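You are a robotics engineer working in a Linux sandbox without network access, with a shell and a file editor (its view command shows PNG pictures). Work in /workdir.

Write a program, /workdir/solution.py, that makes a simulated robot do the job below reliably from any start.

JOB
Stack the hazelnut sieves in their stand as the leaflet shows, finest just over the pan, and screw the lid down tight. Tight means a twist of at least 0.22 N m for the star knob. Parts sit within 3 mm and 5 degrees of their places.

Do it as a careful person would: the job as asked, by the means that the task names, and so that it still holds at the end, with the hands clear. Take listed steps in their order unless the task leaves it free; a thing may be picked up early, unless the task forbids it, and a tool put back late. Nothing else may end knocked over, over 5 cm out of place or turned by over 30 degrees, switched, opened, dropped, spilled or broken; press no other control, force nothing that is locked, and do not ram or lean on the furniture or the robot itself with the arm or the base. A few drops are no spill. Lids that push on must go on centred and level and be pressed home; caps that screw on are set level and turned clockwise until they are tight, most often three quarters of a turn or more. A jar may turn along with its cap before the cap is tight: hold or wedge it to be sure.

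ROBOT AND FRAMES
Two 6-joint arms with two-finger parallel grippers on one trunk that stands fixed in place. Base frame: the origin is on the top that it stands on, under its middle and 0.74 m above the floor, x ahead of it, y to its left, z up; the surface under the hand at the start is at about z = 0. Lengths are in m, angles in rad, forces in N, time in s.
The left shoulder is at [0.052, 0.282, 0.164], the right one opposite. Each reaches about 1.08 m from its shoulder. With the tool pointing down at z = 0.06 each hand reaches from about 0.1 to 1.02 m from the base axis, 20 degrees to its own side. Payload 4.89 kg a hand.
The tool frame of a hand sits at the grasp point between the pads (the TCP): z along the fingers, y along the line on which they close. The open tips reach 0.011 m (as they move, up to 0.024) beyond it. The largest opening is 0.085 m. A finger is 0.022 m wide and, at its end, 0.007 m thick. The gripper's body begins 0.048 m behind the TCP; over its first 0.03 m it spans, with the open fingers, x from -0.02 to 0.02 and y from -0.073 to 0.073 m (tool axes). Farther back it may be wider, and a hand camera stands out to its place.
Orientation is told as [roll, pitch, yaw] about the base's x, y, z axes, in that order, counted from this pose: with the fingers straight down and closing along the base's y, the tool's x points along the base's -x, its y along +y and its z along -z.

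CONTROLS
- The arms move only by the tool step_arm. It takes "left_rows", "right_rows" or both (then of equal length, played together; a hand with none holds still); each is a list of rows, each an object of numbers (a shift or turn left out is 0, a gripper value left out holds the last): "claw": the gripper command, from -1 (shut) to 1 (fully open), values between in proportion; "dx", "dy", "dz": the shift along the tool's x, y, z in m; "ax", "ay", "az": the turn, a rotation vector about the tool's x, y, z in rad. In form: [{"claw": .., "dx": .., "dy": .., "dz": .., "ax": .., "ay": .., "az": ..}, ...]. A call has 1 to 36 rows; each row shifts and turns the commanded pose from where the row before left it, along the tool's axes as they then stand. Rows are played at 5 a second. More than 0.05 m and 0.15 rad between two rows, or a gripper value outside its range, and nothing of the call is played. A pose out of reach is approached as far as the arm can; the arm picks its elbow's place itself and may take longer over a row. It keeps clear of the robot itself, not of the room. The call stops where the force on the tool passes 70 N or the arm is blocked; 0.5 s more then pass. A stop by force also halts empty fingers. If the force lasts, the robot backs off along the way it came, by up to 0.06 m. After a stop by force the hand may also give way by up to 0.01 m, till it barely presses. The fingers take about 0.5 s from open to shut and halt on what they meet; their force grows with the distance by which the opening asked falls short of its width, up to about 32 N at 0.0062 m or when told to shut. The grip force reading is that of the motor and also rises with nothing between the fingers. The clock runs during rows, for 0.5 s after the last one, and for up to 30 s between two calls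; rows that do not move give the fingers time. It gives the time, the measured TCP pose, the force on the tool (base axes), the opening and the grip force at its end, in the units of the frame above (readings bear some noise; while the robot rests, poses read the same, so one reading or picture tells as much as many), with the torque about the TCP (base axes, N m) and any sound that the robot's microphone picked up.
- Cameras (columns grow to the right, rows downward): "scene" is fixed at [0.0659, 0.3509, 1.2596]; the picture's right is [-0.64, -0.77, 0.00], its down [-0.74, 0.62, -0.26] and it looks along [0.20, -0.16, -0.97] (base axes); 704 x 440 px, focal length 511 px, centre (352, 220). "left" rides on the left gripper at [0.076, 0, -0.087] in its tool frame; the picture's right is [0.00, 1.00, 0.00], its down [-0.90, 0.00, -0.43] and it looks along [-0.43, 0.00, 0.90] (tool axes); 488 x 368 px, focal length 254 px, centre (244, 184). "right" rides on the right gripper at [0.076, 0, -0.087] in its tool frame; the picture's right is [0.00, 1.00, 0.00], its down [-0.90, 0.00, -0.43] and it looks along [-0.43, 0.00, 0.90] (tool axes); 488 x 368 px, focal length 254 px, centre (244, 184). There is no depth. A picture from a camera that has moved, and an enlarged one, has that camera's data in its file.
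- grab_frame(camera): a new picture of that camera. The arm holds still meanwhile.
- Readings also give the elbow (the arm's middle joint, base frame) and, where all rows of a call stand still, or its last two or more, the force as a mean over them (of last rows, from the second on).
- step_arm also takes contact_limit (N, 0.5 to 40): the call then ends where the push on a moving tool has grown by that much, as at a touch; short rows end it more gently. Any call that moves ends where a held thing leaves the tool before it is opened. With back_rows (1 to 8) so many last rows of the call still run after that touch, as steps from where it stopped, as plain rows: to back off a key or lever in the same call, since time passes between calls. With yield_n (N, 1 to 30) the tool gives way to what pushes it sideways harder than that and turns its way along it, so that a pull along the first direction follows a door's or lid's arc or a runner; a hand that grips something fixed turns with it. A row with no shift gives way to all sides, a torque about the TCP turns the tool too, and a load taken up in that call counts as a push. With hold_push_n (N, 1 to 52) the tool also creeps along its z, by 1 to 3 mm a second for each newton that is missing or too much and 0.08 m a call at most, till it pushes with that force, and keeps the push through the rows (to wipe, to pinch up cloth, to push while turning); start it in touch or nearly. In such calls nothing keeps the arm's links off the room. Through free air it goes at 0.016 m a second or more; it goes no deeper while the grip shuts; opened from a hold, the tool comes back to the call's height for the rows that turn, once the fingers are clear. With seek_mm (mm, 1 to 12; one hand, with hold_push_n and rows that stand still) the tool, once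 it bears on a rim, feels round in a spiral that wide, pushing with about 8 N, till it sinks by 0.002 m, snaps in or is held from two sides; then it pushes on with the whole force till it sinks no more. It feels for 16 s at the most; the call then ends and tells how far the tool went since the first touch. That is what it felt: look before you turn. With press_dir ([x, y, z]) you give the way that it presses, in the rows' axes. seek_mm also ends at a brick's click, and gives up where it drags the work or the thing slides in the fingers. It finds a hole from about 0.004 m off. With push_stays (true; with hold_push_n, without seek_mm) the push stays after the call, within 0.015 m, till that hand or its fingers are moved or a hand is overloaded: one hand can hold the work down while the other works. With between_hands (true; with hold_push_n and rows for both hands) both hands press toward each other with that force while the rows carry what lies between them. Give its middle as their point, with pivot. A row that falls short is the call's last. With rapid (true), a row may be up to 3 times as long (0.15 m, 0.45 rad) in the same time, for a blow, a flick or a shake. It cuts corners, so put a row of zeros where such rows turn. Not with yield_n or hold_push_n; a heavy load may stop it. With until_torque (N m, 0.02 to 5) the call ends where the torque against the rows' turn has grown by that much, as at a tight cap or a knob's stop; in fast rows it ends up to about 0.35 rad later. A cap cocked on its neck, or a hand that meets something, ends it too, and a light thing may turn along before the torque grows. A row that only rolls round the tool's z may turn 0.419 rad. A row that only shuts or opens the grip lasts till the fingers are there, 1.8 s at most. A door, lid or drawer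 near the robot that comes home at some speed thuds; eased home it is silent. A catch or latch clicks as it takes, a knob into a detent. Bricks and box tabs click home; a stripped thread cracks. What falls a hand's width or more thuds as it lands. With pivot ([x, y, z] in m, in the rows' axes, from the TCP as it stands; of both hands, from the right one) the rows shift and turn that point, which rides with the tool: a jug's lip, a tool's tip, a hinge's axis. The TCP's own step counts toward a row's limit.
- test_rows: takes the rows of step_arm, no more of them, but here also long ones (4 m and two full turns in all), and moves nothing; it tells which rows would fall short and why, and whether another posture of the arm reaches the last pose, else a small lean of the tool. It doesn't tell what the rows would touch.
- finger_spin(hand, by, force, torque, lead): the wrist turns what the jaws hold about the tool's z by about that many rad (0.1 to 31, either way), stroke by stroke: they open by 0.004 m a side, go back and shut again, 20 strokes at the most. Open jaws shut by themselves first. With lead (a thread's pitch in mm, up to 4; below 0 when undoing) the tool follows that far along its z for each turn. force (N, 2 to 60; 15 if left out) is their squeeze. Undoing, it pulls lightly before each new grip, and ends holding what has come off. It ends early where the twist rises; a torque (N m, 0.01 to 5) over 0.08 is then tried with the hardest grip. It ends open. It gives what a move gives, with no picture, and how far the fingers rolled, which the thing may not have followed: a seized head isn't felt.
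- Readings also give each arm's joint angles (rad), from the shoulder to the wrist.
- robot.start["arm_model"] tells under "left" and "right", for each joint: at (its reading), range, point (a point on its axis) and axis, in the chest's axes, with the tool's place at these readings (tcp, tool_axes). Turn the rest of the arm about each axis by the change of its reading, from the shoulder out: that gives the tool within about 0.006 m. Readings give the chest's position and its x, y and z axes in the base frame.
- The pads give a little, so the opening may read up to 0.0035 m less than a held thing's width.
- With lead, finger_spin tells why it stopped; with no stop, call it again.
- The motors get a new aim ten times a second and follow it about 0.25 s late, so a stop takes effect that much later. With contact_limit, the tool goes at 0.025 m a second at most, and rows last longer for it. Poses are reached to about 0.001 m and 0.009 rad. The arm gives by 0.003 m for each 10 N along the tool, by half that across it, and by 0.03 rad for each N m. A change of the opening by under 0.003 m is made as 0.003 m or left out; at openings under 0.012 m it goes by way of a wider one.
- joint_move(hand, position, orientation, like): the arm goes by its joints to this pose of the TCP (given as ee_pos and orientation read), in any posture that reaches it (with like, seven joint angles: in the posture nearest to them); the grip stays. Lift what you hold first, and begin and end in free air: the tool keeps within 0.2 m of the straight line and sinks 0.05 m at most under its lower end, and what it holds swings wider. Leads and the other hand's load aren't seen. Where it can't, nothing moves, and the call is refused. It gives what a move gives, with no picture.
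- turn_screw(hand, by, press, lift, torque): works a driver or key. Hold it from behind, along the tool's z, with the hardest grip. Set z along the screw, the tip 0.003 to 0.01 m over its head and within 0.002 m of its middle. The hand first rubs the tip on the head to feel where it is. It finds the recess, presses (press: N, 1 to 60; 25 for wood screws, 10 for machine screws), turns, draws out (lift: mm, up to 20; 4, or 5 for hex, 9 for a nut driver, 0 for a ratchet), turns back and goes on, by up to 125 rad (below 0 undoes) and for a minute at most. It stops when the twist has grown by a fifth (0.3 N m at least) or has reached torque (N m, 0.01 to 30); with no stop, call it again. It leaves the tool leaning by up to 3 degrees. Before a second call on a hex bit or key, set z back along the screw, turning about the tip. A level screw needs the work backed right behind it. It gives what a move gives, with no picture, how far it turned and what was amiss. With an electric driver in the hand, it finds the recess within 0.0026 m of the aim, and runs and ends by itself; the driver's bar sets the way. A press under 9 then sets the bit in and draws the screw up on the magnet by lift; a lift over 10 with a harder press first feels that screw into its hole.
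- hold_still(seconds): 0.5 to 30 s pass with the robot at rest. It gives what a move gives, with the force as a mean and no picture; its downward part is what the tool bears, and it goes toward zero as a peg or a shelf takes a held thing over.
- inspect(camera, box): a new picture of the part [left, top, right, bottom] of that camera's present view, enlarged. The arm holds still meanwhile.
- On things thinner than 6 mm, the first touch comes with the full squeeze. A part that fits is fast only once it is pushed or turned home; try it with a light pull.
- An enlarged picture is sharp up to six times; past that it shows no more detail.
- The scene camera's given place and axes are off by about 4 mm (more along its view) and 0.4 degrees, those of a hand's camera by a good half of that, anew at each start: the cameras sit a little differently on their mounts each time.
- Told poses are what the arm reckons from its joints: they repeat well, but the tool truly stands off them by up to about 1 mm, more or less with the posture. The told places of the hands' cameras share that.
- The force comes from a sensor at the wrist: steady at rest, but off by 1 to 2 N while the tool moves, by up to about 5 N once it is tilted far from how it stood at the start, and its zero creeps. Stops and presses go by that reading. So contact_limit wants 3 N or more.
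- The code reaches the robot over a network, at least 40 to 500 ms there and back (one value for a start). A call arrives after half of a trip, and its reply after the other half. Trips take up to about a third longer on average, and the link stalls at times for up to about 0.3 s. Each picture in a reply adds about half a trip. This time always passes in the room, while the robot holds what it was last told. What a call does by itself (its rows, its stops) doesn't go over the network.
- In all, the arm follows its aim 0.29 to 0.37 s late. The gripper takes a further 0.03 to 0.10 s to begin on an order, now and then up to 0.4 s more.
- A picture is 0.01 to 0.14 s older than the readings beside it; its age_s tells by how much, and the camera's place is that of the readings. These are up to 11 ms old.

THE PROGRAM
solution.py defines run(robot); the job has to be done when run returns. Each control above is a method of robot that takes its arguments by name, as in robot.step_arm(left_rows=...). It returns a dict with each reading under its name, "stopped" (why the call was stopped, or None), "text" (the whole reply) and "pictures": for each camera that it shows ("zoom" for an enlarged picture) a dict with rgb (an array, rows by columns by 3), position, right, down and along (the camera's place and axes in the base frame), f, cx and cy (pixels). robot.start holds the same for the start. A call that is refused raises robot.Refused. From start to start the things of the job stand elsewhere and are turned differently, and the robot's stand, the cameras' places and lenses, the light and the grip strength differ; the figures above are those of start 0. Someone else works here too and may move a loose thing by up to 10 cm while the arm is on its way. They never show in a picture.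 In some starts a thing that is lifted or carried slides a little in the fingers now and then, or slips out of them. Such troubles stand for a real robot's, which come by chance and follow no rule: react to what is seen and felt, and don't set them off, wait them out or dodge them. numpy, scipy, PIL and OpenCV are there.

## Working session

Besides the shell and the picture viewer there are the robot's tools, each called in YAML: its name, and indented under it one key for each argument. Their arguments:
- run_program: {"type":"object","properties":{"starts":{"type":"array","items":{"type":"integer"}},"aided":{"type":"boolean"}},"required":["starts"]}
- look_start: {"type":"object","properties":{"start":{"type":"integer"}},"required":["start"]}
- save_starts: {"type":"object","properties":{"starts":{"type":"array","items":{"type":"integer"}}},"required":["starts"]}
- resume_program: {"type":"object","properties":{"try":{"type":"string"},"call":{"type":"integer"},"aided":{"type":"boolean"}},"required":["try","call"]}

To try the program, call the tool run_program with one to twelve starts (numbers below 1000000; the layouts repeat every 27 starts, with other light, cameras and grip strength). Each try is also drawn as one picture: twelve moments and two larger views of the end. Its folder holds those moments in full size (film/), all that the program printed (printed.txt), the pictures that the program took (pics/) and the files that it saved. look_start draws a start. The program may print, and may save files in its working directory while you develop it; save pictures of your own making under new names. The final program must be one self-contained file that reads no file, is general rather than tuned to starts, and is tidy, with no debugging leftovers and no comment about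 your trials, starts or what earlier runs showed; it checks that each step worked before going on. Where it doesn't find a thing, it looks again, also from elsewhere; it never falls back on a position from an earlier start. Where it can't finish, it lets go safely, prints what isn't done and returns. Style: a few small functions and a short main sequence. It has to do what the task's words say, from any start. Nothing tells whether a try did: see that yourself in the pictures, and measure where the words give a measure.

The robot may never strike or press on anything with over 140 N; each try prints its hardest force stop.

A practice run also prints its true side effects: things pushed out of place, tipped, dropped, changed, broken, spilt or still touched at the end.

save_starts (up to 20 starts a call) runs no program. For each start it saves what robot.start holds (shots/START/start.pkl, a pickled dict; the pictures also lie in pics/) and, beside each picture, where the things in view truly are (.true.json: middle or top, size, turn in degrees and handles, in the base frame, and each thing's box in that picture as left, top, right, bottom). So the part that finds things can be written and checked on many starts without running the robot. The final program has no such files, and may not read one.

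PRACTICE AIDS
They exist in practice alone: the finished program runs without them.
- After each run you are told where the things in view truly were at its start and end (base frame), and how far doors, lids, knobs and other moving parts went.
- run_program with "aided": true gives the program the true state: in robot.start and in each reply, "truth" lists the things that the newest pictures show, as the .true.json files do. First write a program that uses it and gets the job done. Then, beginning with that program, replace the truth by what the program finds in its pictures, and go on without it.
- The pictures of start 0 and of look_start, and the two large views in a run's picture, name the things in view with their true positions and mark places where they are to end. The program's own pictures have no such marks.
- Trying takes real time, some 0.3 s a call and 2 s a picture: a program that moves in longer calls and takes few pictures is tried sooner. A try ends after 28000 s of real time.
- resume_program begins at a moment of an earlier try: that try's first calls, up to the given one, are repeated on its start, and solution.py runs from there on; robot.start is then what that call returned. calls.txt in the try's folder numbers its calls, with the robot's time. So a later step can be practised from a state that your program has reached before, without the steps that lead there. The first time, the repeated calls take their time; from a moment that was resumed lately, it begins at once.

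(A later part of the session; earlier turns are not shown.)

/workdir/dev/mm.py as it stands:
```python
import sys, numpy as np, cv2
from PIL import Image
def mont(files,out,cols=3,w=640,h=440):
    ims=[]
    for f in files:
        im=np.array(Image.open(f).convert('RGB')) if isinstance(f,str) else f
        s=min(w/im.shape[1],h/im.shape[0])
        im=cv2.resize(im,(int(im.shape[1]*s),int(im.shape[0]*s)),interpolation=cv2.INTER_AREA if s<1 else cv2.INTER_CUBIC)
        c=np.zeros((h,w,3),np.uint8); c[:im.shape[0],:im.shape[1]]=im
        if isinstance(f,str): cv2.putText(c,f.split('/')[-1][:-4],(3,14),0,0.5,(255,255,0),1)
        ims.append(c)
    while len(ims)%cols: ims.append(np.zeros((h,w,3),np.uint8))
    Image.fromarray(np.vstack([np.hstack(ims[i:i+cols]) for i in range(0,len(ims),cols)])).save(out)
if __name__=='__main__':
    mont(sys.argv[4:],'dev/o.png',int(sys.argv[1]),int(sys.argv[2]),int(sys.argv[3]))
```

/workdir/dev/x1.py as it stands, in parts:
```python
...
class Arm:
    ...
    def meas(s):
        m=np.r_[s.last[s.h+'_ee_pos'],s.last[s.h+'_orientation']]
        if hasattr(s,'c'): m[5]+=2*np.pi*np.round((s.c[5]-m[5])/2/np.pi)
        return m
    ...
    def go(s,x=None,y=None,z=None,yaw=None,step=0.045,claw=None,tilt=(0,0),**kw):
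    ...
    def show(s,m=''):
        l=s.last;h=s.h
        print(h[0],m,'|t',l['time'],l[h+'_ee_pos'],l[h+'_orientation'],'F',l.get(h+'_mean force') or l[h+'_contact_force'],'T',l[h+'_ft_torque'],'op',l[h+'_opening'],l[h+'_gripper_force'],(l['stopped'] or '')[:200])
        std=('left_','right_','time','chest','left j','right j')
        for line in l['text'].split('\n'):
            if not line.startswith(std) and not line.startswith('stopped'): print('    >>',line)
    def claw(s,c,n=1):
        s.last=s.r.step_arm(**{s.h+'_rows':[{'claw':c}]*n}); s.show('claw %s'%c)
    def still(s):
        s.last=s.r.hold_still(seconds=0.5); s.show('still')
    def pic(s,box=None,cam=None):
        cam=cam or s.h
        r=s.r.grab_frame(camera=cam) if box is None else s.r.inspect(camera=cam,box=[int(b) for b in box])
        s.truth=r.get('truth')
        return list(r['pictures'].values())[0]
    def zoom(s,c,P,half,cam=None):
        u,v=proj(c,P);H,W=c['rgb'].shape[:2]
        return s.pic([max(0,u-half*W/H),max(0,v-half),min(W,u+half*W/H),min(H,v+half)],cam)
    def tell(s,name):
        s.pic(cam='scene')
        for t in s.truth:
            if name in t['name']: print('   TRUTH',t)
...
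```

View /workdir/dev/o.png

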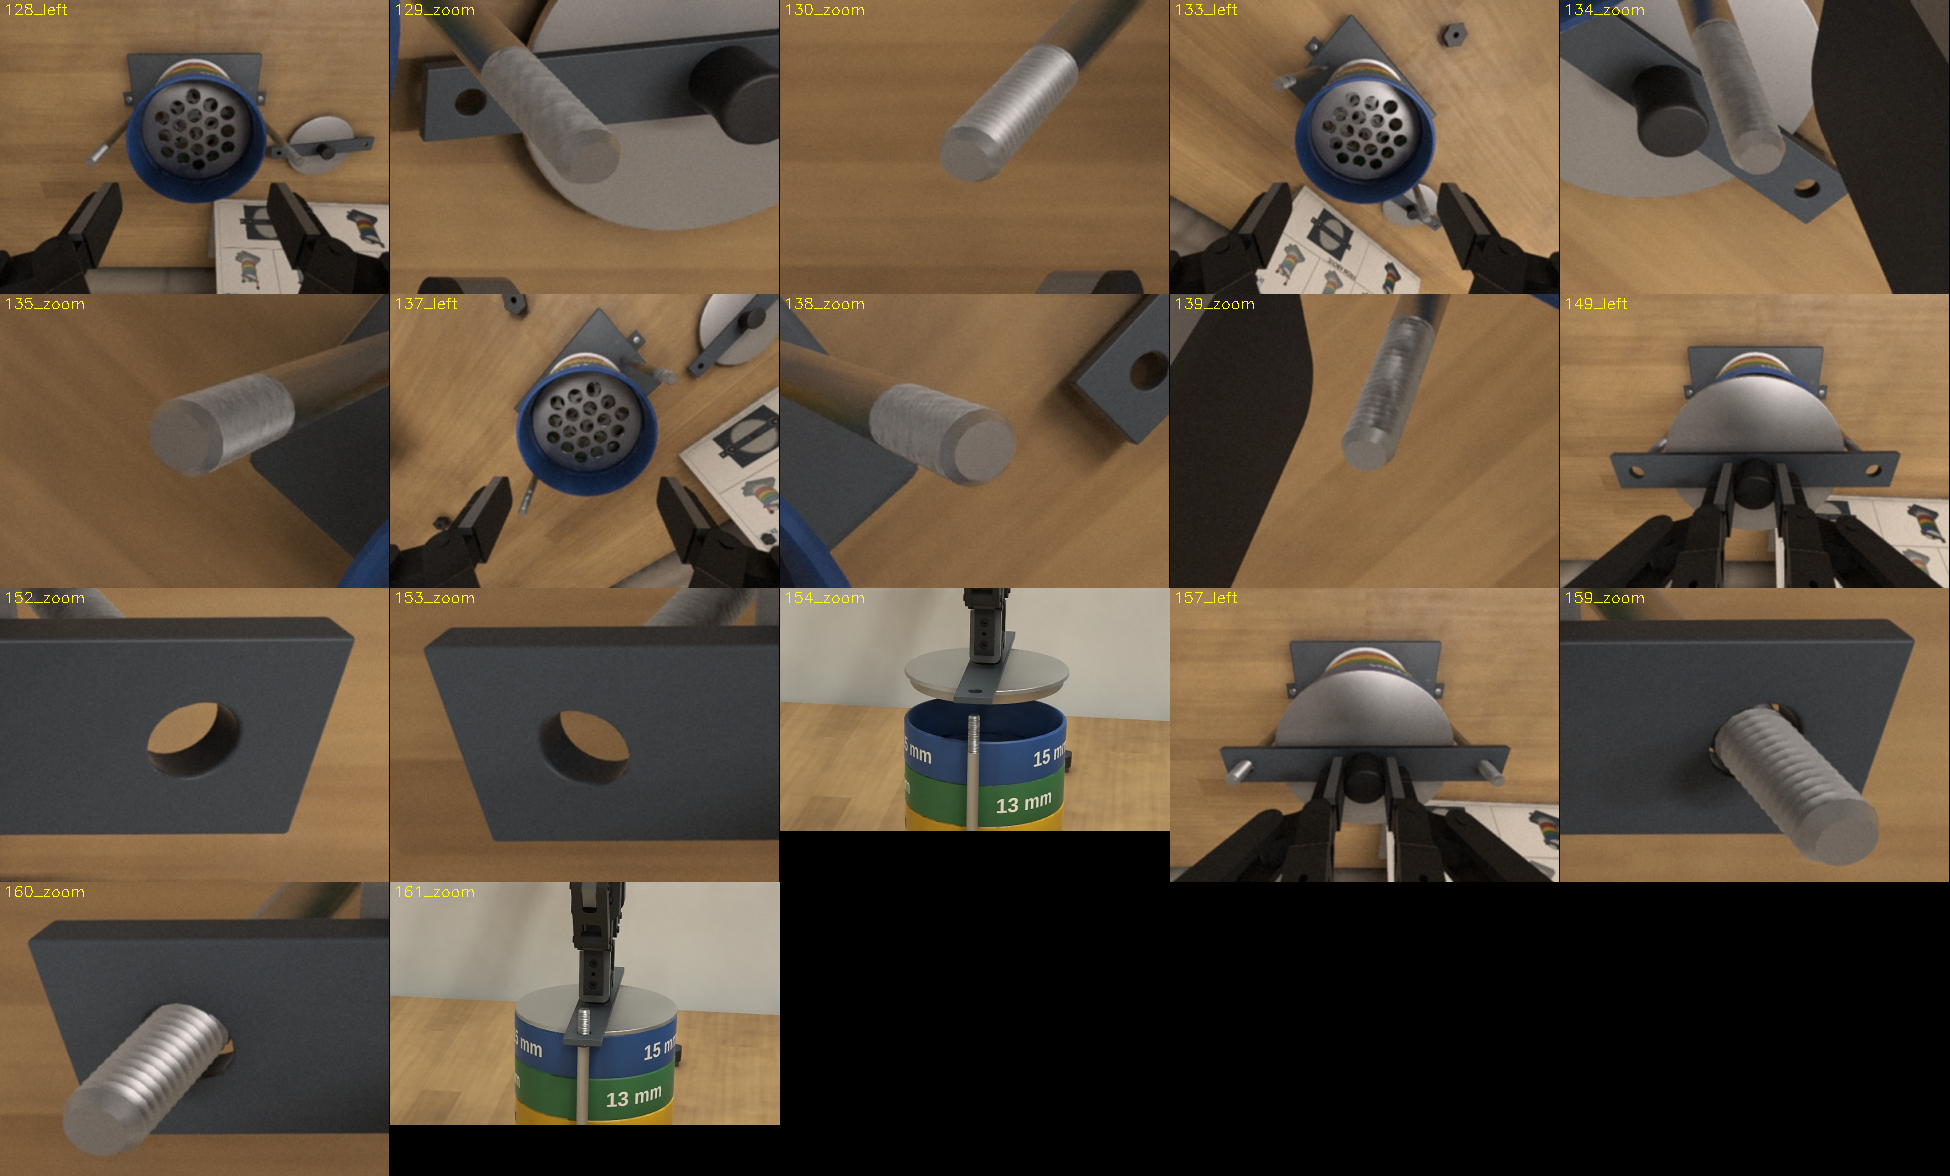

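```bash
cd /workdir; cat dev/x1.py > solution.py; cat >> solution.py <<'E'
def run(robot):
    L,R=Arm(robot,'left'),Arm(robot,'right')
    S=np.array([0.3797,-0.0295])
    L.claw(0.0); L.go(z=0.32); L.go(0.4,0.58,0.42,0)
    for tr in range(3):
        R.go(0.35,-0.477,0.3,np.radians(-30),claw=0.3); R.go(z=0.07); R.pic(); R.go(z=0.028,contact_limit=5); R.pic(); R.claw(-1); R.pic(); R.go(z=0.3,step=0.03)
        if R.last['right_opening']>0.01: break
    P=[S[0],S[1]-0.078]
    R.go(*P,0.29,0.0); R.go(z=0.265); c=R.pic(); R.zoom(c,P+[0.25],50); R.tell('knob')
    R.pic([340,120,410,190],'scene')
    R.go(z=0.235,step=0.003,contact_limit=4); R.still(); c=R.pic(); R.zoom(c,P+[0.24],50); R.tell('knob')
    R.pic([340,120,410,190],'scene')
E
```

```text
(no output)
```

resume_program:
  try: "runs/012_start1"
  call: 133
  aided: true

```text
start 1: the program ran to its end; ended at 227 s after 23 calls; force stops 0; side effects: sv knob0 is still touched; picture: runs/013_start1/film.png
truly, at the start (base frame, m): sieve pan middle [0.386, -0.251, 0.02], turned 176.0 degrees; red sieve middle [0.587, -0.186, 0.02], turned -32.0 degrees; yellow sieve middle [0.476, 0.435, 0.02], turned 87.0 degrees; green sieve middle [0.124, -0.149, 0.02], turned -24.0 degrees; blue sieve middle [0.275, 0.253, 0.02], turned 127.0 degrees; sieve lid middle [0.468, 0.205, 0.019], turned -86.0 degrees; star knob middle [0.35, -0.477, 0.01], turned 150.0 degrees; star knob middle [0.219, -0.006, 0.01], turned 22.0 degrees; leaflet middle [0.7, 0.217, 0.133], turned -93.0 degrees
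truly, at the end (base frame, m): sieve pan middle [0.379, -0.03, 0.05], turned 176.0 degrees; red sieve middle [0.379, -0.029, 0.082], turned -33.0 degrees; yellow sieve middle [0.38, -0.029, 0.114], turned 88.0 degrees; green sieve middle [0.38, -0.029, 0.146], turned -22.0 degrees; blue sieve middle [0.38, -0.03, 0.178], turned 125.0 degrees; sieve lid middle [0.38, -0.03, 0.209], turned -90.0 degrees; star knob middle [0.381, -0.108, 0.232], turned 173.0 degrees; star knob middle [0.219, -0.006, 0.01], turned 22.0 degrees
l claw 0.0 |t 200.0 [0.3802, -0.0299, 0.2341] [0.0, 0.0, 0.002] F [0.11, -0.32, 0.17] T [0.04, 0.03, 0.0] op 0.0424 0.0 
l go [ 0.3802 -0.0299  0.32    0.002 ] |t 201.3 [0.38, -0.0299, 0.3192] [0.0, 0.0, 0.002] F [0.1, -0.2, -0.1] T [0.02, 0.02, 0.0] op 0.0424 0.3 
l go [0.4  0.58 0.42 0.  ] |t 204.9 [0.4001, 0.5796, 0.4218] [-0.005, -0.002, 0.002] F [-0.4, -0.6, 0.0] T [0.09, -0.05, 0.0] op 0.0424 0.0 
r go [ 0.35   -0.477   0.3    -0.5236] |t 206.6 [0.35, -0.4772, 0.2997] [0.0, -0.005, -0.524] F [0.1, 0.2, 0.3] T [-0.04, -0.01, 0.02] op 0.0559 0.2 
r go [ 0.35   -0.4771  0.07   -0.5237] |t 208.7 [0.3497, -0.477, 0.0706] [-0.002, -0.002, -0.522] F [0.3, 0.0, -0.1] T [0.0, 0.01, 0.04] op 0.0559 0.0 
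r go [ 0.3499 -0.477   0.028  -0.5232] |t 211.6 [0.3496, -0.477, 0.028] [-0.002, 0.0, -0.522] F [0.0, -0.2, 0.2] T [0.01, -0.04, 0.04] op 0.0559 0.1 
r claw -1 |t 214.3 [0.3495, -0.4769, 0.028] [0.0, 0.002, -0.522] F [0.11, -0.13, 0.58] T [0.01, -0.02, 0.0] op 0.034 42.2 
r go [ 0.3499 -0.477   0.3    -0.5232] |t 217.5 [0.3497, -0.4772, 0.2999] [0.0, 0.002, -0.522] F [0.0, 0.0, -0.1] T [0.0, -0.05, -0.01] op 0.0335 41.7 
r go [ 0.3797 -0.1075  0.29    0.    ] |t 220.2 [0.3796, -0.1079, 0.2905] [0.0, 0.003, 0.003] F [0.0, -0.3, 0.0] T [0.03, -0.04, 0.04] op 0.0335 41.3 
r go [ 0.3797 -0.1076  0.265   0.0009] |t 221.3 [0.3802, -0.1075, 0.2655] [0.0, 0.003, 0.003] F [0.1, -0.1, 0.1] T [0.0, -0.04, 0.02] op 0.0335 41.3 
   TRUTH {'name': 'star knob', 'centre': [0.381, -0.108, 0.248], 'size': [0.034, 0.034, 0.02], 'yaw': 173.0, 'tilt': 0, 'foot_top_z': [0.238, 0.258]}
   TRUTH {'name': 'star knob', 'centre': [0.219, -0.006, 0.01], 'size': [0.034, 0.034, 0.02], 'yaw': 22.0, 'tilt': 0, 'foot_top_z': [0.0, 0.02]}
r go [ 0.3798 -0.1076  0.235   0.0015] |t 224.8 [0.3801, -0.1077, 0.2485] [0.0, 0.003, 0.003] F [0.3, -0.5, -0.1] T [0.02, 0.02, 0.02] op 0.0335 40.8 stopped in row 9 (right hand): the force on the tool changed by as much as was asked; the commanded pose now lies on the row's line, as far along as the tool got
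r still |t 226.0 [0.3802, -0.1077, 0.2489] [0.0, 0.003, 0.003] F [0.25, -0.58, -0.05] T [0.01, 0.04, 0.03] op 0.0335 41.4 
   TRUTH {'name': 'star knob', 'centre': [0.381, -0.108, 0.232], 'size': [0.034, 0.034, 0.02], 'yaw': 173.0, 'tilt': 0, 'foot_top_z': [0.221, 0.242]}
   TRUTH {'name': 'star knob', 'centre': [0.219, -0.006, 0.01], 'size': [0.034, 0.034, 0.02], 'yaw': 22.0, 'tilt': 0, 'foot_top_z': [0.0, 0.02]}
```

```bash
cd /workdir; tail -3 runs/013*/calls.txt; python3 dev/mm.py 5 390 294 $(ls runs/013_start1/pics/*.png | grep -v scene | tail -n 9)
```

```text
154 226.5 s inspect
155 226.8 s grab_frame
156 227.1 s inspect
```

View /workdir/dev/o.png

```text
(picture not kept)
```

```bash
cd /workdir; cat dev/x1.py > solution.py; cat >> solution.py <<'E'
def run(robot):
    R=Arm(robot,'right')
    def tell():
        R.pic([340,120,410,190],'scene')
        print('   ',[(t['centre'],t['yaw'],t['tilt']) for t in R.truth if 'knob' in t['name'] and t['centre'][2]>0.1])
    for i in range(5):
        R.last=robot.finger_spin(hand='right',by=6.3 if i==0 else 25,force=15,torque=0.35,lead=1.25); R.show('spin'); tell(); R.pic()
        if i==0: print([k for k in R.last if not k.startswith(('left_','right_'))])
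E
```

```text
(no output)
```

resume_program:
  try: "runs/013_start1"
  call: 156
  aided: true

```text
start 1: the program ran to its end; ended at 435 s after 15 calls; force stops 0; side effects: none; picture: runs/014_start1/film.png
truly, at the start (base frame, m): sieve pan middle [0.386, -0.251, 0.02], turned 176.0 degrees; red sieve middle [0.587, -0.186, 0.02], turned -32.0 degrees; yellow sieve middle [0.476, 0.435, 0.02], turned 87.0 degrees; green sieve middle [0.124, -0.149, 0.02], turned -24.0 degrees; blue sieve middle [0.275, 0.253, 0.02], turned 127.0 degrees; sieve lid middle [0.468, 0.205, 0.019], turned -86.0 degrees; star knob middle [0.35, -0.477, 0.01], turned 150.0 degrees; star knob middle [0.219, -0.006, 0.01], turned 22.0 degrees; leaflet middle [0.7, 0.217, 0.133], turned -93.0 degrees
truly, at the end (base frame, m): sieve pan middle [0.379, -0.03, 0.05], turned 176.0 degrees; red sieve middle [0.379, -0.029, 0.082], turned -33.0 degrees; yellow sieve middle [0.38, -0.029, 0.114], turned 88.0 degrees; green sieve middle [0.38, -0.029, 0.146], turned -22.0 degrees; blue sieve middle [0.38, -0.03, 0.178], turned 125.0 degrees; sieve lid middle [0.38, -0.031, 0.214], turned -90.0 degrees; star knob middle [0.38, -0.108, 0.215], turned -119.0 degrees; star knob middle [0.219, -0.006, 0.01], turned 22.0 degrees
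r spin |t 258.7 [0.3801, -0.1079, 0.24] [0.005, 0.0, -0.01] F [0.25, -0.16, 0.07] T [0.02, -0.01, 0.04] op 0.0505 0.1 
    >> fingers rolled: 6.301
    >> strokes: 4
    [([0.38, -0.108, 0.222], 179.0, 0)]
['stopped', 'text', 'time', 'chest position', 'chest axes', 'fingers rolled', 'strokes', 'truth', 'pictures']
r spin |t 327.4 [0.3799, -0.1082, 0.237] [0.002, 0.009, -2.091] F [0.26, -0.1, 0.26] T [0.02, 0.0, 0.0] op 0.0508 0.1 
    >> fingers rolled: 17.802
    >> strokes: 7
    [([0.38, -0.108, 0.219], -121.0, 0)]
r spin |t 393.5 [0.3797, -0.1081, 0.2333] [0.003, -0.006, -2.084] F [-0.09, -0.23, 0.14] T [0.03, -0.08, 0.03] op 0.0505 0.0 
    >> fingers rolled: 15.708
    >> strokes: 6
    [([0.38, -0.108, 0.215], 59.0, 0)]
r spin |t 420.3 [0.38, -0.1081, 0.2332] [-0.004, -0.005, -0.546] F [0.2, 0.05, 0.24] T [-0.04, -0.01, 0.03] op 0.0508 0.0 the twist at the wrist rose to the torque asked for
    >> fingers rolled: 1.85
    >> strokes: 3
    [([0.38, -0.108, 0.215], -96.0, 0)]
r spin |t 434.0 [0.3801, -0.1082, 0.2334] [-0.007, -0.005, -0.897] F [0.29, 0.23, -0.26] T [-0.02, 0.03, 0.03] op 0.0475 0.0 the twist at the wrist rose to the torque asked for
    >> fingers rolled: 0.122
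    >> strokes: 2
    [([0.38, -0.108, 0.215], -119.0, 0)]
```

```bash
cd /workdir; cat runs/014*/calls.txt | tail -15; python3 dev/mm.py 5 390 294 $(ls runs/014_start1/pics/*zoom.png | tail -n 5) $(ls runs/014_start1/pics/*right.png | tail -n 5)
```

```text
157 258.7 s finger_spin
158 258.9 s inspect
159 259.2 s grab_frame
160 327.4 s finger_spin
161 327.6 s inspect
162 327.9 s grab_frame
163 393.5 s finger_spin
164 393.7 s inspect
165 394.0 s grab_frame
166 420.3 s finger_spin
167 420.5 s inspect
168 420.8 s grab_frame
169 434.0 s finger_spin
170 434.1 s inspect
171 434.4 s grab_frame
```

View /workdir/dev/o.png

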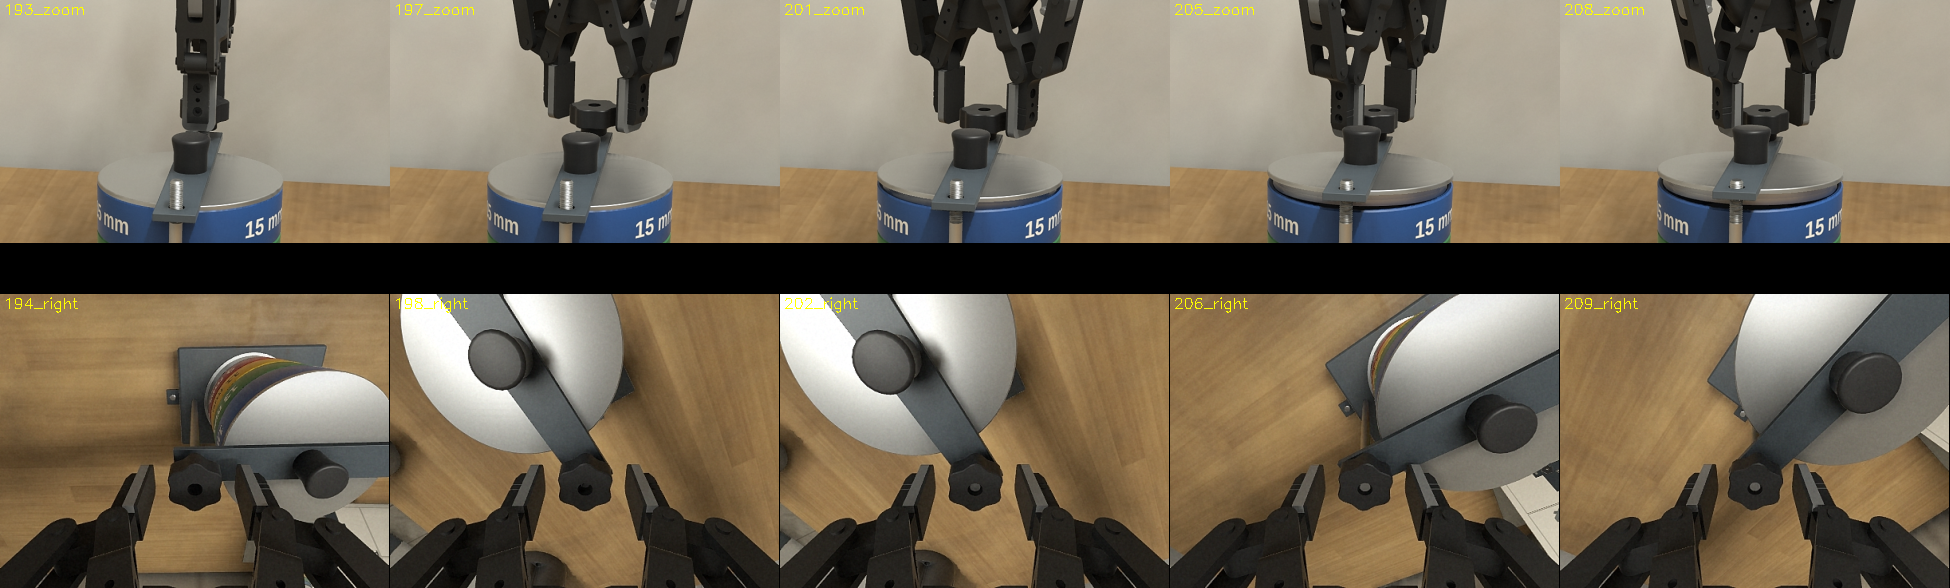

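```bash
cd /workdir; cat dev/x1.py > solution.py; cat >> solution.py <<'E'
def run(robot):
    R=Arm(robot,'right'); S=np.array([0.3797,-0.0295])
    def tell():
        R.pic([340,120,410,190],'scene')
        print('   ',[(t['centre'],t['yaw'],t['tilt']) for t in R.truth if t['centre'][2]>0.19])
    def spin(by,tq=0.35):
        R.last=robot.finger_spin(hand='right',by=by,force=15,torque=tq,lead=1.25); R.show('spin'); R.c=R.meas(); tell(); c=R.pic(); R.zoom(c,R.c[:3]-[0,0,0.008],50)
    R.last=robot.step_arm(right_rows=[{'dz':0.}]*8,hold_push_n=5); R.show('push'); R.c=R.meas(); tell()
    spin(12.6); spin(6.3)
    R.go(z=0.3)
    for tr in range(3):
        R.go(0.219,-0.006,0.3,np.radians(22+60),claw=0.3); R.go(z=0.07); R.go(z=0.028,contact_limit=5); R.claw(-1); R.pic(); R.go(z=0.3,step=0.03)
        if R.last['right_opening']>0.01: break
    P=[S[0]+0.0015,S[1]+0.078]
    R.go(*P,0.29,0.0); R.go(z=0.265); c=R.pic(); R.zoom(c,P+[0.25],50); tell()
    R.go(z=0.235,step=0.003,contact_limit=4); tell()
    R.last=robot.step_arm(right_rows=[{'dz':0.}]*8,hold_push_n=5); R.show('push'); R.c=R.meas(); tell()
    if R.c[2]>0.245:
        R.last=robot.step_arm(right_rows=[{'dz':0.}]*8,hold_push_n=5,seek_mm=3); R.show('seek'); R.c=R.meas(); tell()
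    spin(12.6); spin(12.6)
E
```

```text
(no output)
```

resume_program:
  try: "runs/013_start1"
  call: 156
  aided: true

```text
start 1: the program ran to its end; ended at 389 s after 48 calls; force stops 0; side effects: none; picture: runs/015_start1/film.png
truly, at the start (base frame, m): sieve pan middle [0.386, -0.251, 0.02], turned 176.0 degrees; red sieve middle [0.587, -0.186, 0.02], turned -32.0 degrees; yellow sieve middle [0.476, 0.435, 0.02], turned 87.0 degrees; green sieve middle [0.124, -0.149, 0.02], turned -24.0 degrees; blue sieve middle [0.275, 0.253, 0.02], turned 127.0 degrees; sieve lid middle [0.468, 0.205, 0.019], turned -86.0 degrees; star knob middle [0.35, -0.477, 0.01], turned 150.0 degrees; star knob middle [0.219, -0.006, 0.01], turned 22.0 degrees; leaflet middle [0.7, 0.217, 0.133], turned -93.0 degrees
truly, at the end (base frame, m): sieve pan middle [0.379, -0.03, 0.05], turned 176.0 degrees; red sieve middle [0.379, -0.029, 0.082], turned -33.0 degrees; yellow sieve middle [0.38, -0.029, 0.114], turned 88.0 degrees; green sieve middle [0.38, -0.029, 0.146], turned -22.0 degrees; blue sieve middle [0.38, -0.03, 0.178], turned 125.0 degrees; sieve lid middle [0.38, -0.03, 0.209], turned -90.0 degrees; star knob middle [0.38, -0.108, 0.22], turned 178.0 degrees; star knob middle [0.225, -0.089, 0.01], turned 25.0 degrees; leaflet middle [0.7, 0.217, 0.133], turned -93.0 degrees
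2, 0.01, 0.01] op 0.0 34.1 
r go [ 0.219  -0.006   0.3     1.4312] |t 345.0 [0.2187, -0.0057, 0.3002] [-0.002, 0.0, 1.429] F [0.2, 0.0, 0.2] T [-0.03, 0.0, 0.0] op 0.0551 0.0 
r go [ 0.2189 -0.0059  0.07    1.4305] |t 347.1 [0.2188, -0.0063, 0.0704] [-0.002, 0.002, 1.429] F [0.3, -0.1, 0.3] T [-0.01, -0.01, 0.01] op 0.0551 0.1 
r go [ 0.2189 -0.006   0.028   1.4301] |t 349.6 [0.2191, -0.0064, 0.0281] [-0.002, 0.0, 1.429] F [0.4, 0.2, 0.3] T [-0.04, 0.03, 0.02] op 0.0551 0.1 
r claw -1 |t 351.1 [0.2191, -0.0064, 0.028] [-0.002, 0.0, 1.429] F [0.49, 0.24, 0.23] T [-0.03, 0.03, 0.02] op 0.0 34.5 
r go [ 0.2189 -0.006   0.3     1.4301] |t 354.3 [0.219, -0.0061, 0.3004] [-0.002, 0.0, 1.429] F [0.4, -0.2, -0.2] T [0.0, 0.01, 0.01] op 0.0 34.6 
r go [0.3812 0.0485 0.29   0.    ] |t 357.4 [0.382, 0.0483, 0.2898] [-0.004, 0.007, -0.002] F [0.2, -0.1, 0.3] T [-0.01, -0.01, 0.02] op 0.0 34.7 
r go [ 0.3814  0.0484  0.265  -0.0006] |t 358.5 [0.382, 0.0486, 0.2651] [0.003, 0.0, -0.002] F [0.3, 0.2, 0.6] T [-0.03, 0.02, 0.03] op 0.0 34.8 
    [([0.38, -0.03, 0.209], -90.0, 0), ([0.38, -0.108, 0.22], 178.0, 0)]
r go [ 0.3816  0.0485  0.235  -0.001 ] |t 361.9 [0.3821, 0.0486, 0.2469] [0.0, 0.002, -0.002] F [0.2, 0.0, 1.4] T [-0.01, 0.0, 0.02] op 0.0 34.4 stopped in row 9 (right hand): the force on the tool changed by as much as was asked; the commanded pose now lies on the row's line, as far along as the tool got
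    [([0.38, -0.03, 0.209], -90.0, 0), ([0.38, -0.108, 0.22], 178.0, 0)]
r push |t 364.6 [0.382, 0.0486, 0.2469] [0.002, 0.002, -0.002] F [-0.32, -0.53, 4.67] T [-0.03, -0.02, 0.01] op 0.0 34.8 
    [([0.38, -0.03, 0.209], -90.0, 0), ([0.38, -0.108, 0.22], 178.0, 0)]
r seek |t 382.0 [0.381, 0.0505, 0.2468] [0.0, 0.0, -0.002] F [-0.27, -2.5, 5.36] T [-0.07, -0.05, 0.03] op 0.0 34.4 
    >> the right tool went since the first touch: [-0.0011, 0.002, 0.0]
    [([0.38, -0.03, 0.209], -90.0, 0), ([0.38, -0.108, 0.22], 178.0, 0)]
r spin |t 384.7 [0.3811, 0.0493, 0.2468] [0.002, 0.002, -0.002] F [-0.22, -0.28, 1.84] T [0.0, -0.04, 0.02] op 0.0 35.0 the jaws are shut, and hold nothing
    >> fingers rolled: 0.0
    >> strokes: 0
    [([0.38, -0.03, 0.209], -90.0, 0), ([0.38, -0.108, 0.22], 178.0, 0)]
r spin |t 388.0 [0.3811, 0.0493, 0.2468] [0.002, 0.002, -0.002] F [0.04, -0.08, 0.63] T [-0.03, -0.02, 0.02] op 0.0 34.3 the jaws are shut, and hold nothing
    >> fingers rolled: 0.0
    >> strokes: 0
    [([0.38, -0.03, 0.209], -90.0, 0), ([0.38, -0.108, 0.22], 178.0, 0)]
```

```bash
cd /workdir; head -20 runs/015*/printed.txt | cut -c1-250; tail -1 runs/015*/calls.txt
```

```text
r push |t 230.4 [0.3795, -0.108, 0.2414] [0.0, 0.005, 0.004] F [-3.51, -1.48, 4.3] T [0.05, 0.06, 0.04] op 0.034 42.4 
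    [([0.38, -0.03, 0.209], -90.0, 0), ([0.38, -0.108, 0.223], 180.0, 0)]
r spin |t 284.8 [0.3801, -0.1084, 0.2391] [0.009, -0.002, -0.02] F [0.23, -0.03, 0.26] T [0.02, 0.0, 0.02] op 0.0497 0.1 
    >> fingers rolled: 12.601
    >> strokes: 6
    [([0.38, -0.03, 0.209], -90.0, 0), ([0.38, -0.108, 0.221], 179.0, 0)]
r spin |t 318.0 [0.3806, -0.1081, 0.2377] [0.007, 0.0, -0.033] F [-0.04, -0.2, -0.06] T [0.01, -0.03, 0.02] op 0.0508 0.1 
    >> fingers rolled: 6.301
    >> strokes: 4
    [([0.38, -0.03, 0.209], -90.0, 0), ([0.38, -0.108, 0.22], 178.0, 0)]
r go [ 0.3806 -0.1081  0.3    -0.033 ] |t 320.2 [0.3808, -0.1091, 0.3005] [0.009, -0.002, -0.033] F [0.4, -0.2, -0.1] T [0.03, 0.02, 0.02] op 0.0508 0.1 
r go [ 0.219  -0.006   0.3     1.4312] |t 323.4 [0.2187, -0.0069, 0.3002] [-0.002, -0.004, 1.429] F [0.4, -0.2, 0.0] T [0.02, 0.02, 0.03] op 0.0556 0.1 
r go [ 0.2189 -0.0063  0.07    1.4305] |t 325.5 [0.2185, -0.0059, 0.0707] [0.003, -0.002, 1.436] F [0.1, 0.0, 0.5] T [0.01, -0.03, 0.01] op 0.0556 0.1 
r go [ 0.2188 -0.0062  0.028   1.4322] |t 328.1 [0.2177, -0.0065, 0.029] [0.003, -0.002, 1.436] F [0.3, 0.4, 0.1] T [-0.06, -0.01, 0.04] op 0.0556 0.0 
r claw -1 |t 329.6 [0.2176, -0.0065, 0.0289] [0.003, -0.002, 1.436] F [0.41, 0.41, 0.22] T [-0.08, -0.01, 0.04] op 0.0 34.0 
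r go [ 0.2188 -0.0062  0.3     1.4322] |t 332.7 [0.2185, -0.0062, 0.3009] [0.003, -0.003, 1.436] F [0.1, 0.0, -0.1] T [-0.02, -0.02, 0.01] op 0.0 33.9 
r go [ 0.219  -0.006   0.3     1.4312] |t 334.5 [0.2186, -0.0061, 0.3009] [0.003, -0.002, 1.436] F [0.3, 0.4, 0.0] T [-0.07, 0.0, 0.01] op 0.0556 0.1 
r go [ 0.2189 -0.006   0.07    1.4326] |t 336.6 [0.2182, -0.0071, 0.0697] [-0.002, 0.002, 1.436] F [0.5, 0.5, 0.9] T [-0.07, 0.04, 0.02] op 0.0556 0.2 
r go [ 0.2187 -0.0064  0.028   1.4336] |t 339.2 [0.2191, -0.0064, 0.0281] [-0.002, 0.0, 1.436] F [0.1, 0.5, 0.3] T [-0.08, -0.04, 0.03] op 0.0556 0.1 
r claw -1 |t 340.7 [0.219, -0.0065, 0.028] [-0.002, 0.0, 1.436] F [0.14, 0.36, 0.4] T [-0.04, -0.03, 0.02] op 0.0 33.9 
204 388.8 s inspect
```

```bash
cd /workdir; cat dev/x1.py > solution.py; cat >> solution.py <<'E'
def run(robot):
    R=Arm(robot,'right'); S=np.array([0.3797,-0.0295])
    def tell():
        R.pic([340,120,410,190],'scene')
        print('   ',[(t['centre'],t['yaw'],t['tilt']) for t in R.truth if t['centre'][2]>0.19])
    def spin(by,tq=0.35):
        R.last=robot.finger_spin(hand='right',by=by,force=15,torque=tq,lead=1.25); R.show('spin'); R.c=R.meas(); tell(); c=R.pic(); R.zoom(c,R.c[:3]-[0,0,0.008],50)
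        return R.last['stopped']
    R.go(z=0.3)
    for tr in range(3):
        R.go(0.225,-0.089,0.3,np.radians(25+60),claw=0.3); R.go(z=0.07); R.go(z=0.028,contact_limit=5); R.claw(-1); R.pic(); R.go(z=0.3,step=0.03)
        if R.last['right_opening']>0.01: break
    P=[S[0]+0.001,S[1]+0.078]
    R.go(*P,0.29,0.0); R.go(z=0.265); c=R.pic(); R.zoom(c,P+[0.25],50); tell()
    R.go(z=0.235,step=0.003,contact_limit=4); tell()
    R.last=robot.step_arm(right_rows=[{'dz':0.}]*8,hold_push_n=5); R.show('push'); R.c=R.meas(); tell()
    if R.c[2]>0.245:
        R.last=robot.step_arm(right_rows=[{'dz':0.}]*8,hold_push_n=5,seek_mm=3); R.show('seek'); R.c=R.meas(); tell()
    spin(12.6); spin(9.4,0.12)
    for y,z,tq in ((-0.078,0.2377,0.12),(0.078,0.236,0.35),(-0.078,0.236,0.35),(0.078,0.236,0.35),(-0.078,0.236,0.35)):
        R.go(z=0.275); R.go(S[0],S[1]+y,yaw=0); R.go(z=z,contact_limit=5)
        spin(12,tq)
    R.go(z=0.3)
E
```

```text
(no output)
```

resume_program:
  try: "runs/015_start1"
  call: 204
  aided: true

```text
start 1: the program ran to its end; ended at 738 s after 62 calls; force stops 0; side effects: none; picture: runs/016_start1/film.png
truly, at the start (base frame, m): sieve pan middle [0.386, -0.251, 0.02], turned 176.0 degrees; red sieve middle [0.587, -0.186, 0.02], turned -32.0 degrees; yellow sieve middle [0.476, 0.435, 0.02], turned 87.0 degrees; green sieve middle [0.124, -0.149, 0.02], turned -24.0 degrees; blue sieve middle [0.275, 0.253, 0.02], turned 127.0 degrees; sieve lid middle [0.468, 0.205, 0.019], turned -86.0 degrees; star knob middle [0.35, -0.477, 0.01], turned 150.0 degrees; star knob middle [0.219, -0.006, 0.01], turned 22.0 degrees; leaflet middle [0.7, 0.217, 0.133], turned -93.0 degrees
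truly, at the end (base frame, m): sieve pan middle [0.379, -0.03, 0.05], turned 176.0 degrees; red sieve middle [0.379, -0.029, 0.082], turned -33.0 degrees; yellow sieve middle [0.38, -0.029, 0.114], turned 88.0 degrees; green sieve middle [0.38, -0.029, 0.146], turned -22.0 degrees; blue sieve middle [0.381, -0.03, 0.178], turned 125.0 degrees; sieve lid middle [0.381, -0.03, 0.209], turned -90.0 degrees; star knob middle [0.38, -0.108, 0.216], turned 130.0 degrees; star knob middle [0.38, 0.048, 0.216], turned -45.0 degrees
0.217], 145.0, 0)]
r go [0.3803 0.0484 0.275  0.574 ] |t 635.0 [0.3798, 0.0481, 0.2751] [0.0, 0.0, 0.574] F [0.1, -0.7, 0.2] T [0.1, -0.02, 0.01] op 0.0473 0.1 
r go [ 0.3797 -0.1075  0.275   0.    ] |t 636.8 [0.38, -0.1071, 0.276] [0.0, -0.003, 0.002] F [-0.2, -0.2, 0.3] T [-0.01, -0.06, 0.01] op 0.0473 0.0 
r go [ 0.3798 -0.1074  0.236   0.0006] |t 639.3 [0.379, -0.1071, 0.2366] [-0.004, -0.001, 0.002] F [0.2, -0.3, 0.6] T [0.02, 0.0, 0.02] op 0.0473 0.1 
r spin |t 678.6 [0.3798, -0.108, 0.2352] [-0.005, 0.007, -0.417] F [0.02, -0.49, 0.19] T [0.1, -0.03, 0.0] op 0.0483 0.2 the twist at the wrist rose to the torque asked for
    >> fingers rolled: 7.418
    >> strokes: 5
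    [([0.38, -0.03, 0.209], -90.0, 0), ([0.38, -0.108, 0.216], 132.0, 0), ([0.38, 0.048, 0.217], 145.0, 0)]
r go [ 0.3798 -0.108   0.275  -0.417 ] |t 680.6 [0.3798, -0.1079, 0.2747] [0.002, -0.002, -0.417] F [0.3, -0.5, -0.1] T [0.07, 0.02, 0.01] op 0.0483 0.0 
r go [0.3797 0.0485 0.2749 0.    ] |t 682.3 [0.38, 0.0488, 0.2746] [-0.003, 0.0, -0.004] F [0.3, -0.4, 0.1] T [0.07, 0.01, 0.01] op 0.0483 0.0 
r go [ 0.3798  0.0486  0.236  -0.0012] |t 684.7 [0.3802, 0.0489, 0.2366] [0.0, 0.0, -0.003] F [0.1, -0.2, 0.3] T [0.04, -0.02, 0.03] op 0.0483 0.0 
r spin |t 715.4 [0.3801, 0.0483, 0.2364] [0.002, -0.002, 0.422] F [0.31, -0.38, 0.51] T [0.03, -0.02, 0.03] op 0.0497 0.1 the twist at the wrist rose to the torque asked for
    >> fingers rolled: 3.054
    >> strokes: 4
    [([0.381, -0.03, 0.209], -90.0, 0), ([0.38, -0.108, 0.216], 132.0, 0), ([0.38, 0.048, 0.216], -45.0, 0)]
r go [0.3801 0.0483 0.275  0.422 ] |t 717.4 [0.3798, 0.048, 0.2749] [0.002, -0.002, 0.422] F [0.5, -0.2, 0.3] T [0.02, 0.05, -0.01] op 0.0497 0.0 
r go [ 0.3797 -0.1075  0.275   0.    ] |t 719.1 [0.3792, -0.1074, 0.2752] [-0.002, -0.004, -0.003] F [0.0, -0.1, 0.6] T [0.01, -0.03, 0.02] op 0.0497 0.1 
r go [ 0.3796 -0.1075  0.236  -0.0009] |t 721.5 [0.3792, -0.1074, 0.2367] [-0.005, -0.004, -0.004] F [0.1, -0.1, 0.6] T [0.02, -0.02, 0.01] op 0.0497 0.0 
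r spin |t 735.9 [0.3794, -0.1077, 0.2367] [0.0, 0.002, -0.445] F [0.11, 0.03, 0.74] T [-0.03, -0.01, 0.03] op 0.0505 0.0 the twist at the wrist rose to the torque asked for
    >> fingers rolled: 0.367
    >> strokes: 2
    [([0.381, -0.03, 0.209], -90.0, 0), ([0.38, -0.108, 0.216], 130.0, 0), ([0.38, 0.048, 0.216], -45.0, 0)]
r go [ 0.3794 -0.1077  0.3    -0.445 ] |t 738.0 [0.3785, -0.1078, 0.3] [0.002, 0.0, -0.445] F [0.0, -0.3, 0.2] T [0.04, -0.02, 0.02] op 0.0505 0.1
```

```bash
cd /workdir; grep -v '^r go' runs/016*/printed.txt | cut -c1-250; python3 dev/mm.py 5 390 294 $(ls runs/016_start1/pics/*zoom.png | tail -n 15)
```

```text
r claw -1 |t 399.9 [0.2246, -0.0894, 0.0279] [0.002, 0.003, 1.487] F [-0.04, 0.12, 0.37] T [-0.03, -0.05, 0.03] op 0.0324 43.0 
    [([0.38, -0.03, 0.209], -90.0, 0), ([0.38, -0.108, 0.22], 178.0, 0), ([0.382, 0.048, 0.247], -62.0, 0)]
    [([0.38, -0.03, 0.209], -90.0, 0), ([0.38, -0.108, 0.22], 178.0, 0), ([0.382, 0.048, 0.233], -62.0, 0)]
r push |t 413.2 [0.3804, 0.0484, 0.25] [-0.002, 0.002, -0.002] F [-1.25, -0.52, 4.08] T [-0.02, -0.01, 0.04] op 0.0324 42.7 
    [([0.38, -0.03, 0.209], -90.0, 0), ([0.38, -0.108, 0.22], 178.0, 0), ([0.381, 0.048, 0.232], -62.0, 0)]
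r seek |t 418.0 [0.3794, 0.0478, 0.2406] [0.0, -0.006, -0.002] F [-1.79, -0.33, 3.97] T [-0.05, 0.01, 0.0] op 0.0316 38.9 stopped in row 8 (right hand): it sank and bears again, or is held from two sides; the commanded pose is now the measured one
    >> the right tool went since the first touch: [-0.0013, -0.0004, -0.0093]
    [([0.38, -0.03, 0.209], -90.0, 0), ([0.38, -0.108, 0.22], 178.0, 0), ([0.38, 0.048, 0.223], -67.0, 0)]
r spin |t 472.0 [0.3798, 0.048, 0.2382] [-0.011, -0.009, -0.023] F [0.2, 0.14, -0.2] T [-0.04, 0.01, 0.02] op 0.0473 0.0 
    >> fingers rolled: 12.601
    >> strokes: 6
    [([0.38, -0.03, 0.209], -90.0, 0), ([0.38, -0.108, 0.22], 178.0, 0), ([0.38, 0.048, 0.221], -68.0, 0)]
r spin |t 515.7 [0.3798, 0.0484, 0.2368] [-0.025, -0.014, 0.0] F [0.25, -0.1, 0.1] T [0.03, -0.04, 0.02] op 0.0473 0.0 
    >> fingers rolled: 9.407
    >> strokes: 5
    [([0.38, -0.03, 0.209], -90.0, 0), ([0.38, -0.108, 0.22], 178.0, 0), ([0.38, 0.048, 0.219], 113.0, 0)]
r spin |t 574.0 [0.3799, -0.1082, 0.2348] [0.01, 0.0, 0.574] F [0.06, -0.17, -0.08] T [0.03, -0.03, 0.01] op 0.0505 0.0 
    >> fingers rolled: 12.008
    >> strokes: 6
    [([0.38, -0.03, 0.209], -90.0, 0), ([0.38, -0.108, 0.217], -150.0, 0), ([0.38, 0.048, 0.219], 113.0, 0)]
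r spin |t 633.0 [0.3803, 0.0484, 0.2337] [-0.007, 0.003, 0.574] F [0.24, -0.58, 0.37] T [0.11, 0.04, 0.01] op 0.0473 0.1 
    >> fingers rolled: 12.008
    >> strokes: 6
    [([0.38, -0.03, 0.209], -90.0, 0), ([0.38, -0.108, 0.217], -150.0, 0), ([0.38, 0.048, 0.217], 145.0, 0)]
r spin |t 678.6 [0.3798, -0.108, 0.2352] [-0.005, 0.007, -0.417] F [0.02, -0.49, 0.19] T [0.1, -0.03, 0.0] op 0.0483 0.2 the twist at the wrist rose to the torque asked for
    >> fingers rolled: 7.418
    >> strokes: 5
    [([0.38, -0.03, 0.209], -90.0, 0), ([0.38, -0.108, 0.216], 132.0, 0), ([0.38, 0.048, 0.217], 145.0, 0)]
r spin |t 715.4 [0.3801, 0.0483, 0.2364] [0.002, -0.002, 0.422] F [0.31, -0.38, 0.51] T [0.03, -0.02, 0.03] op 0.0497 0.1 the twist at the wrist rose to the torque asked for
    >> fingers rolled: 3.054
    >> strokes: 4
    [([0.381, -0.03, 0.209], -90.0, 0), ([0.38, -0.108, 0.216], 132.0, 0), ([0.38, 0.048, 0.216], -45.0, 0)]
r spin |t 735.9 [0.3794, -0.1077, 0.2367] [0.0, 0.002, -0.445] F [0.11, 0.03, 0.74] T [-0.03, -0.01, 0.03] op 0.0505 0.0 the twist at the wrist rose to the torque asked for
    >> fingers rolled: 0.367
    >> strokes: 2
    [([0.381, -0.03, 0.209], -90.0, 0), ([0.38, -0.108, 0.216], 130.0, 0), ([0.38, 0.048, 0.216], -45.0, 0)]
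```

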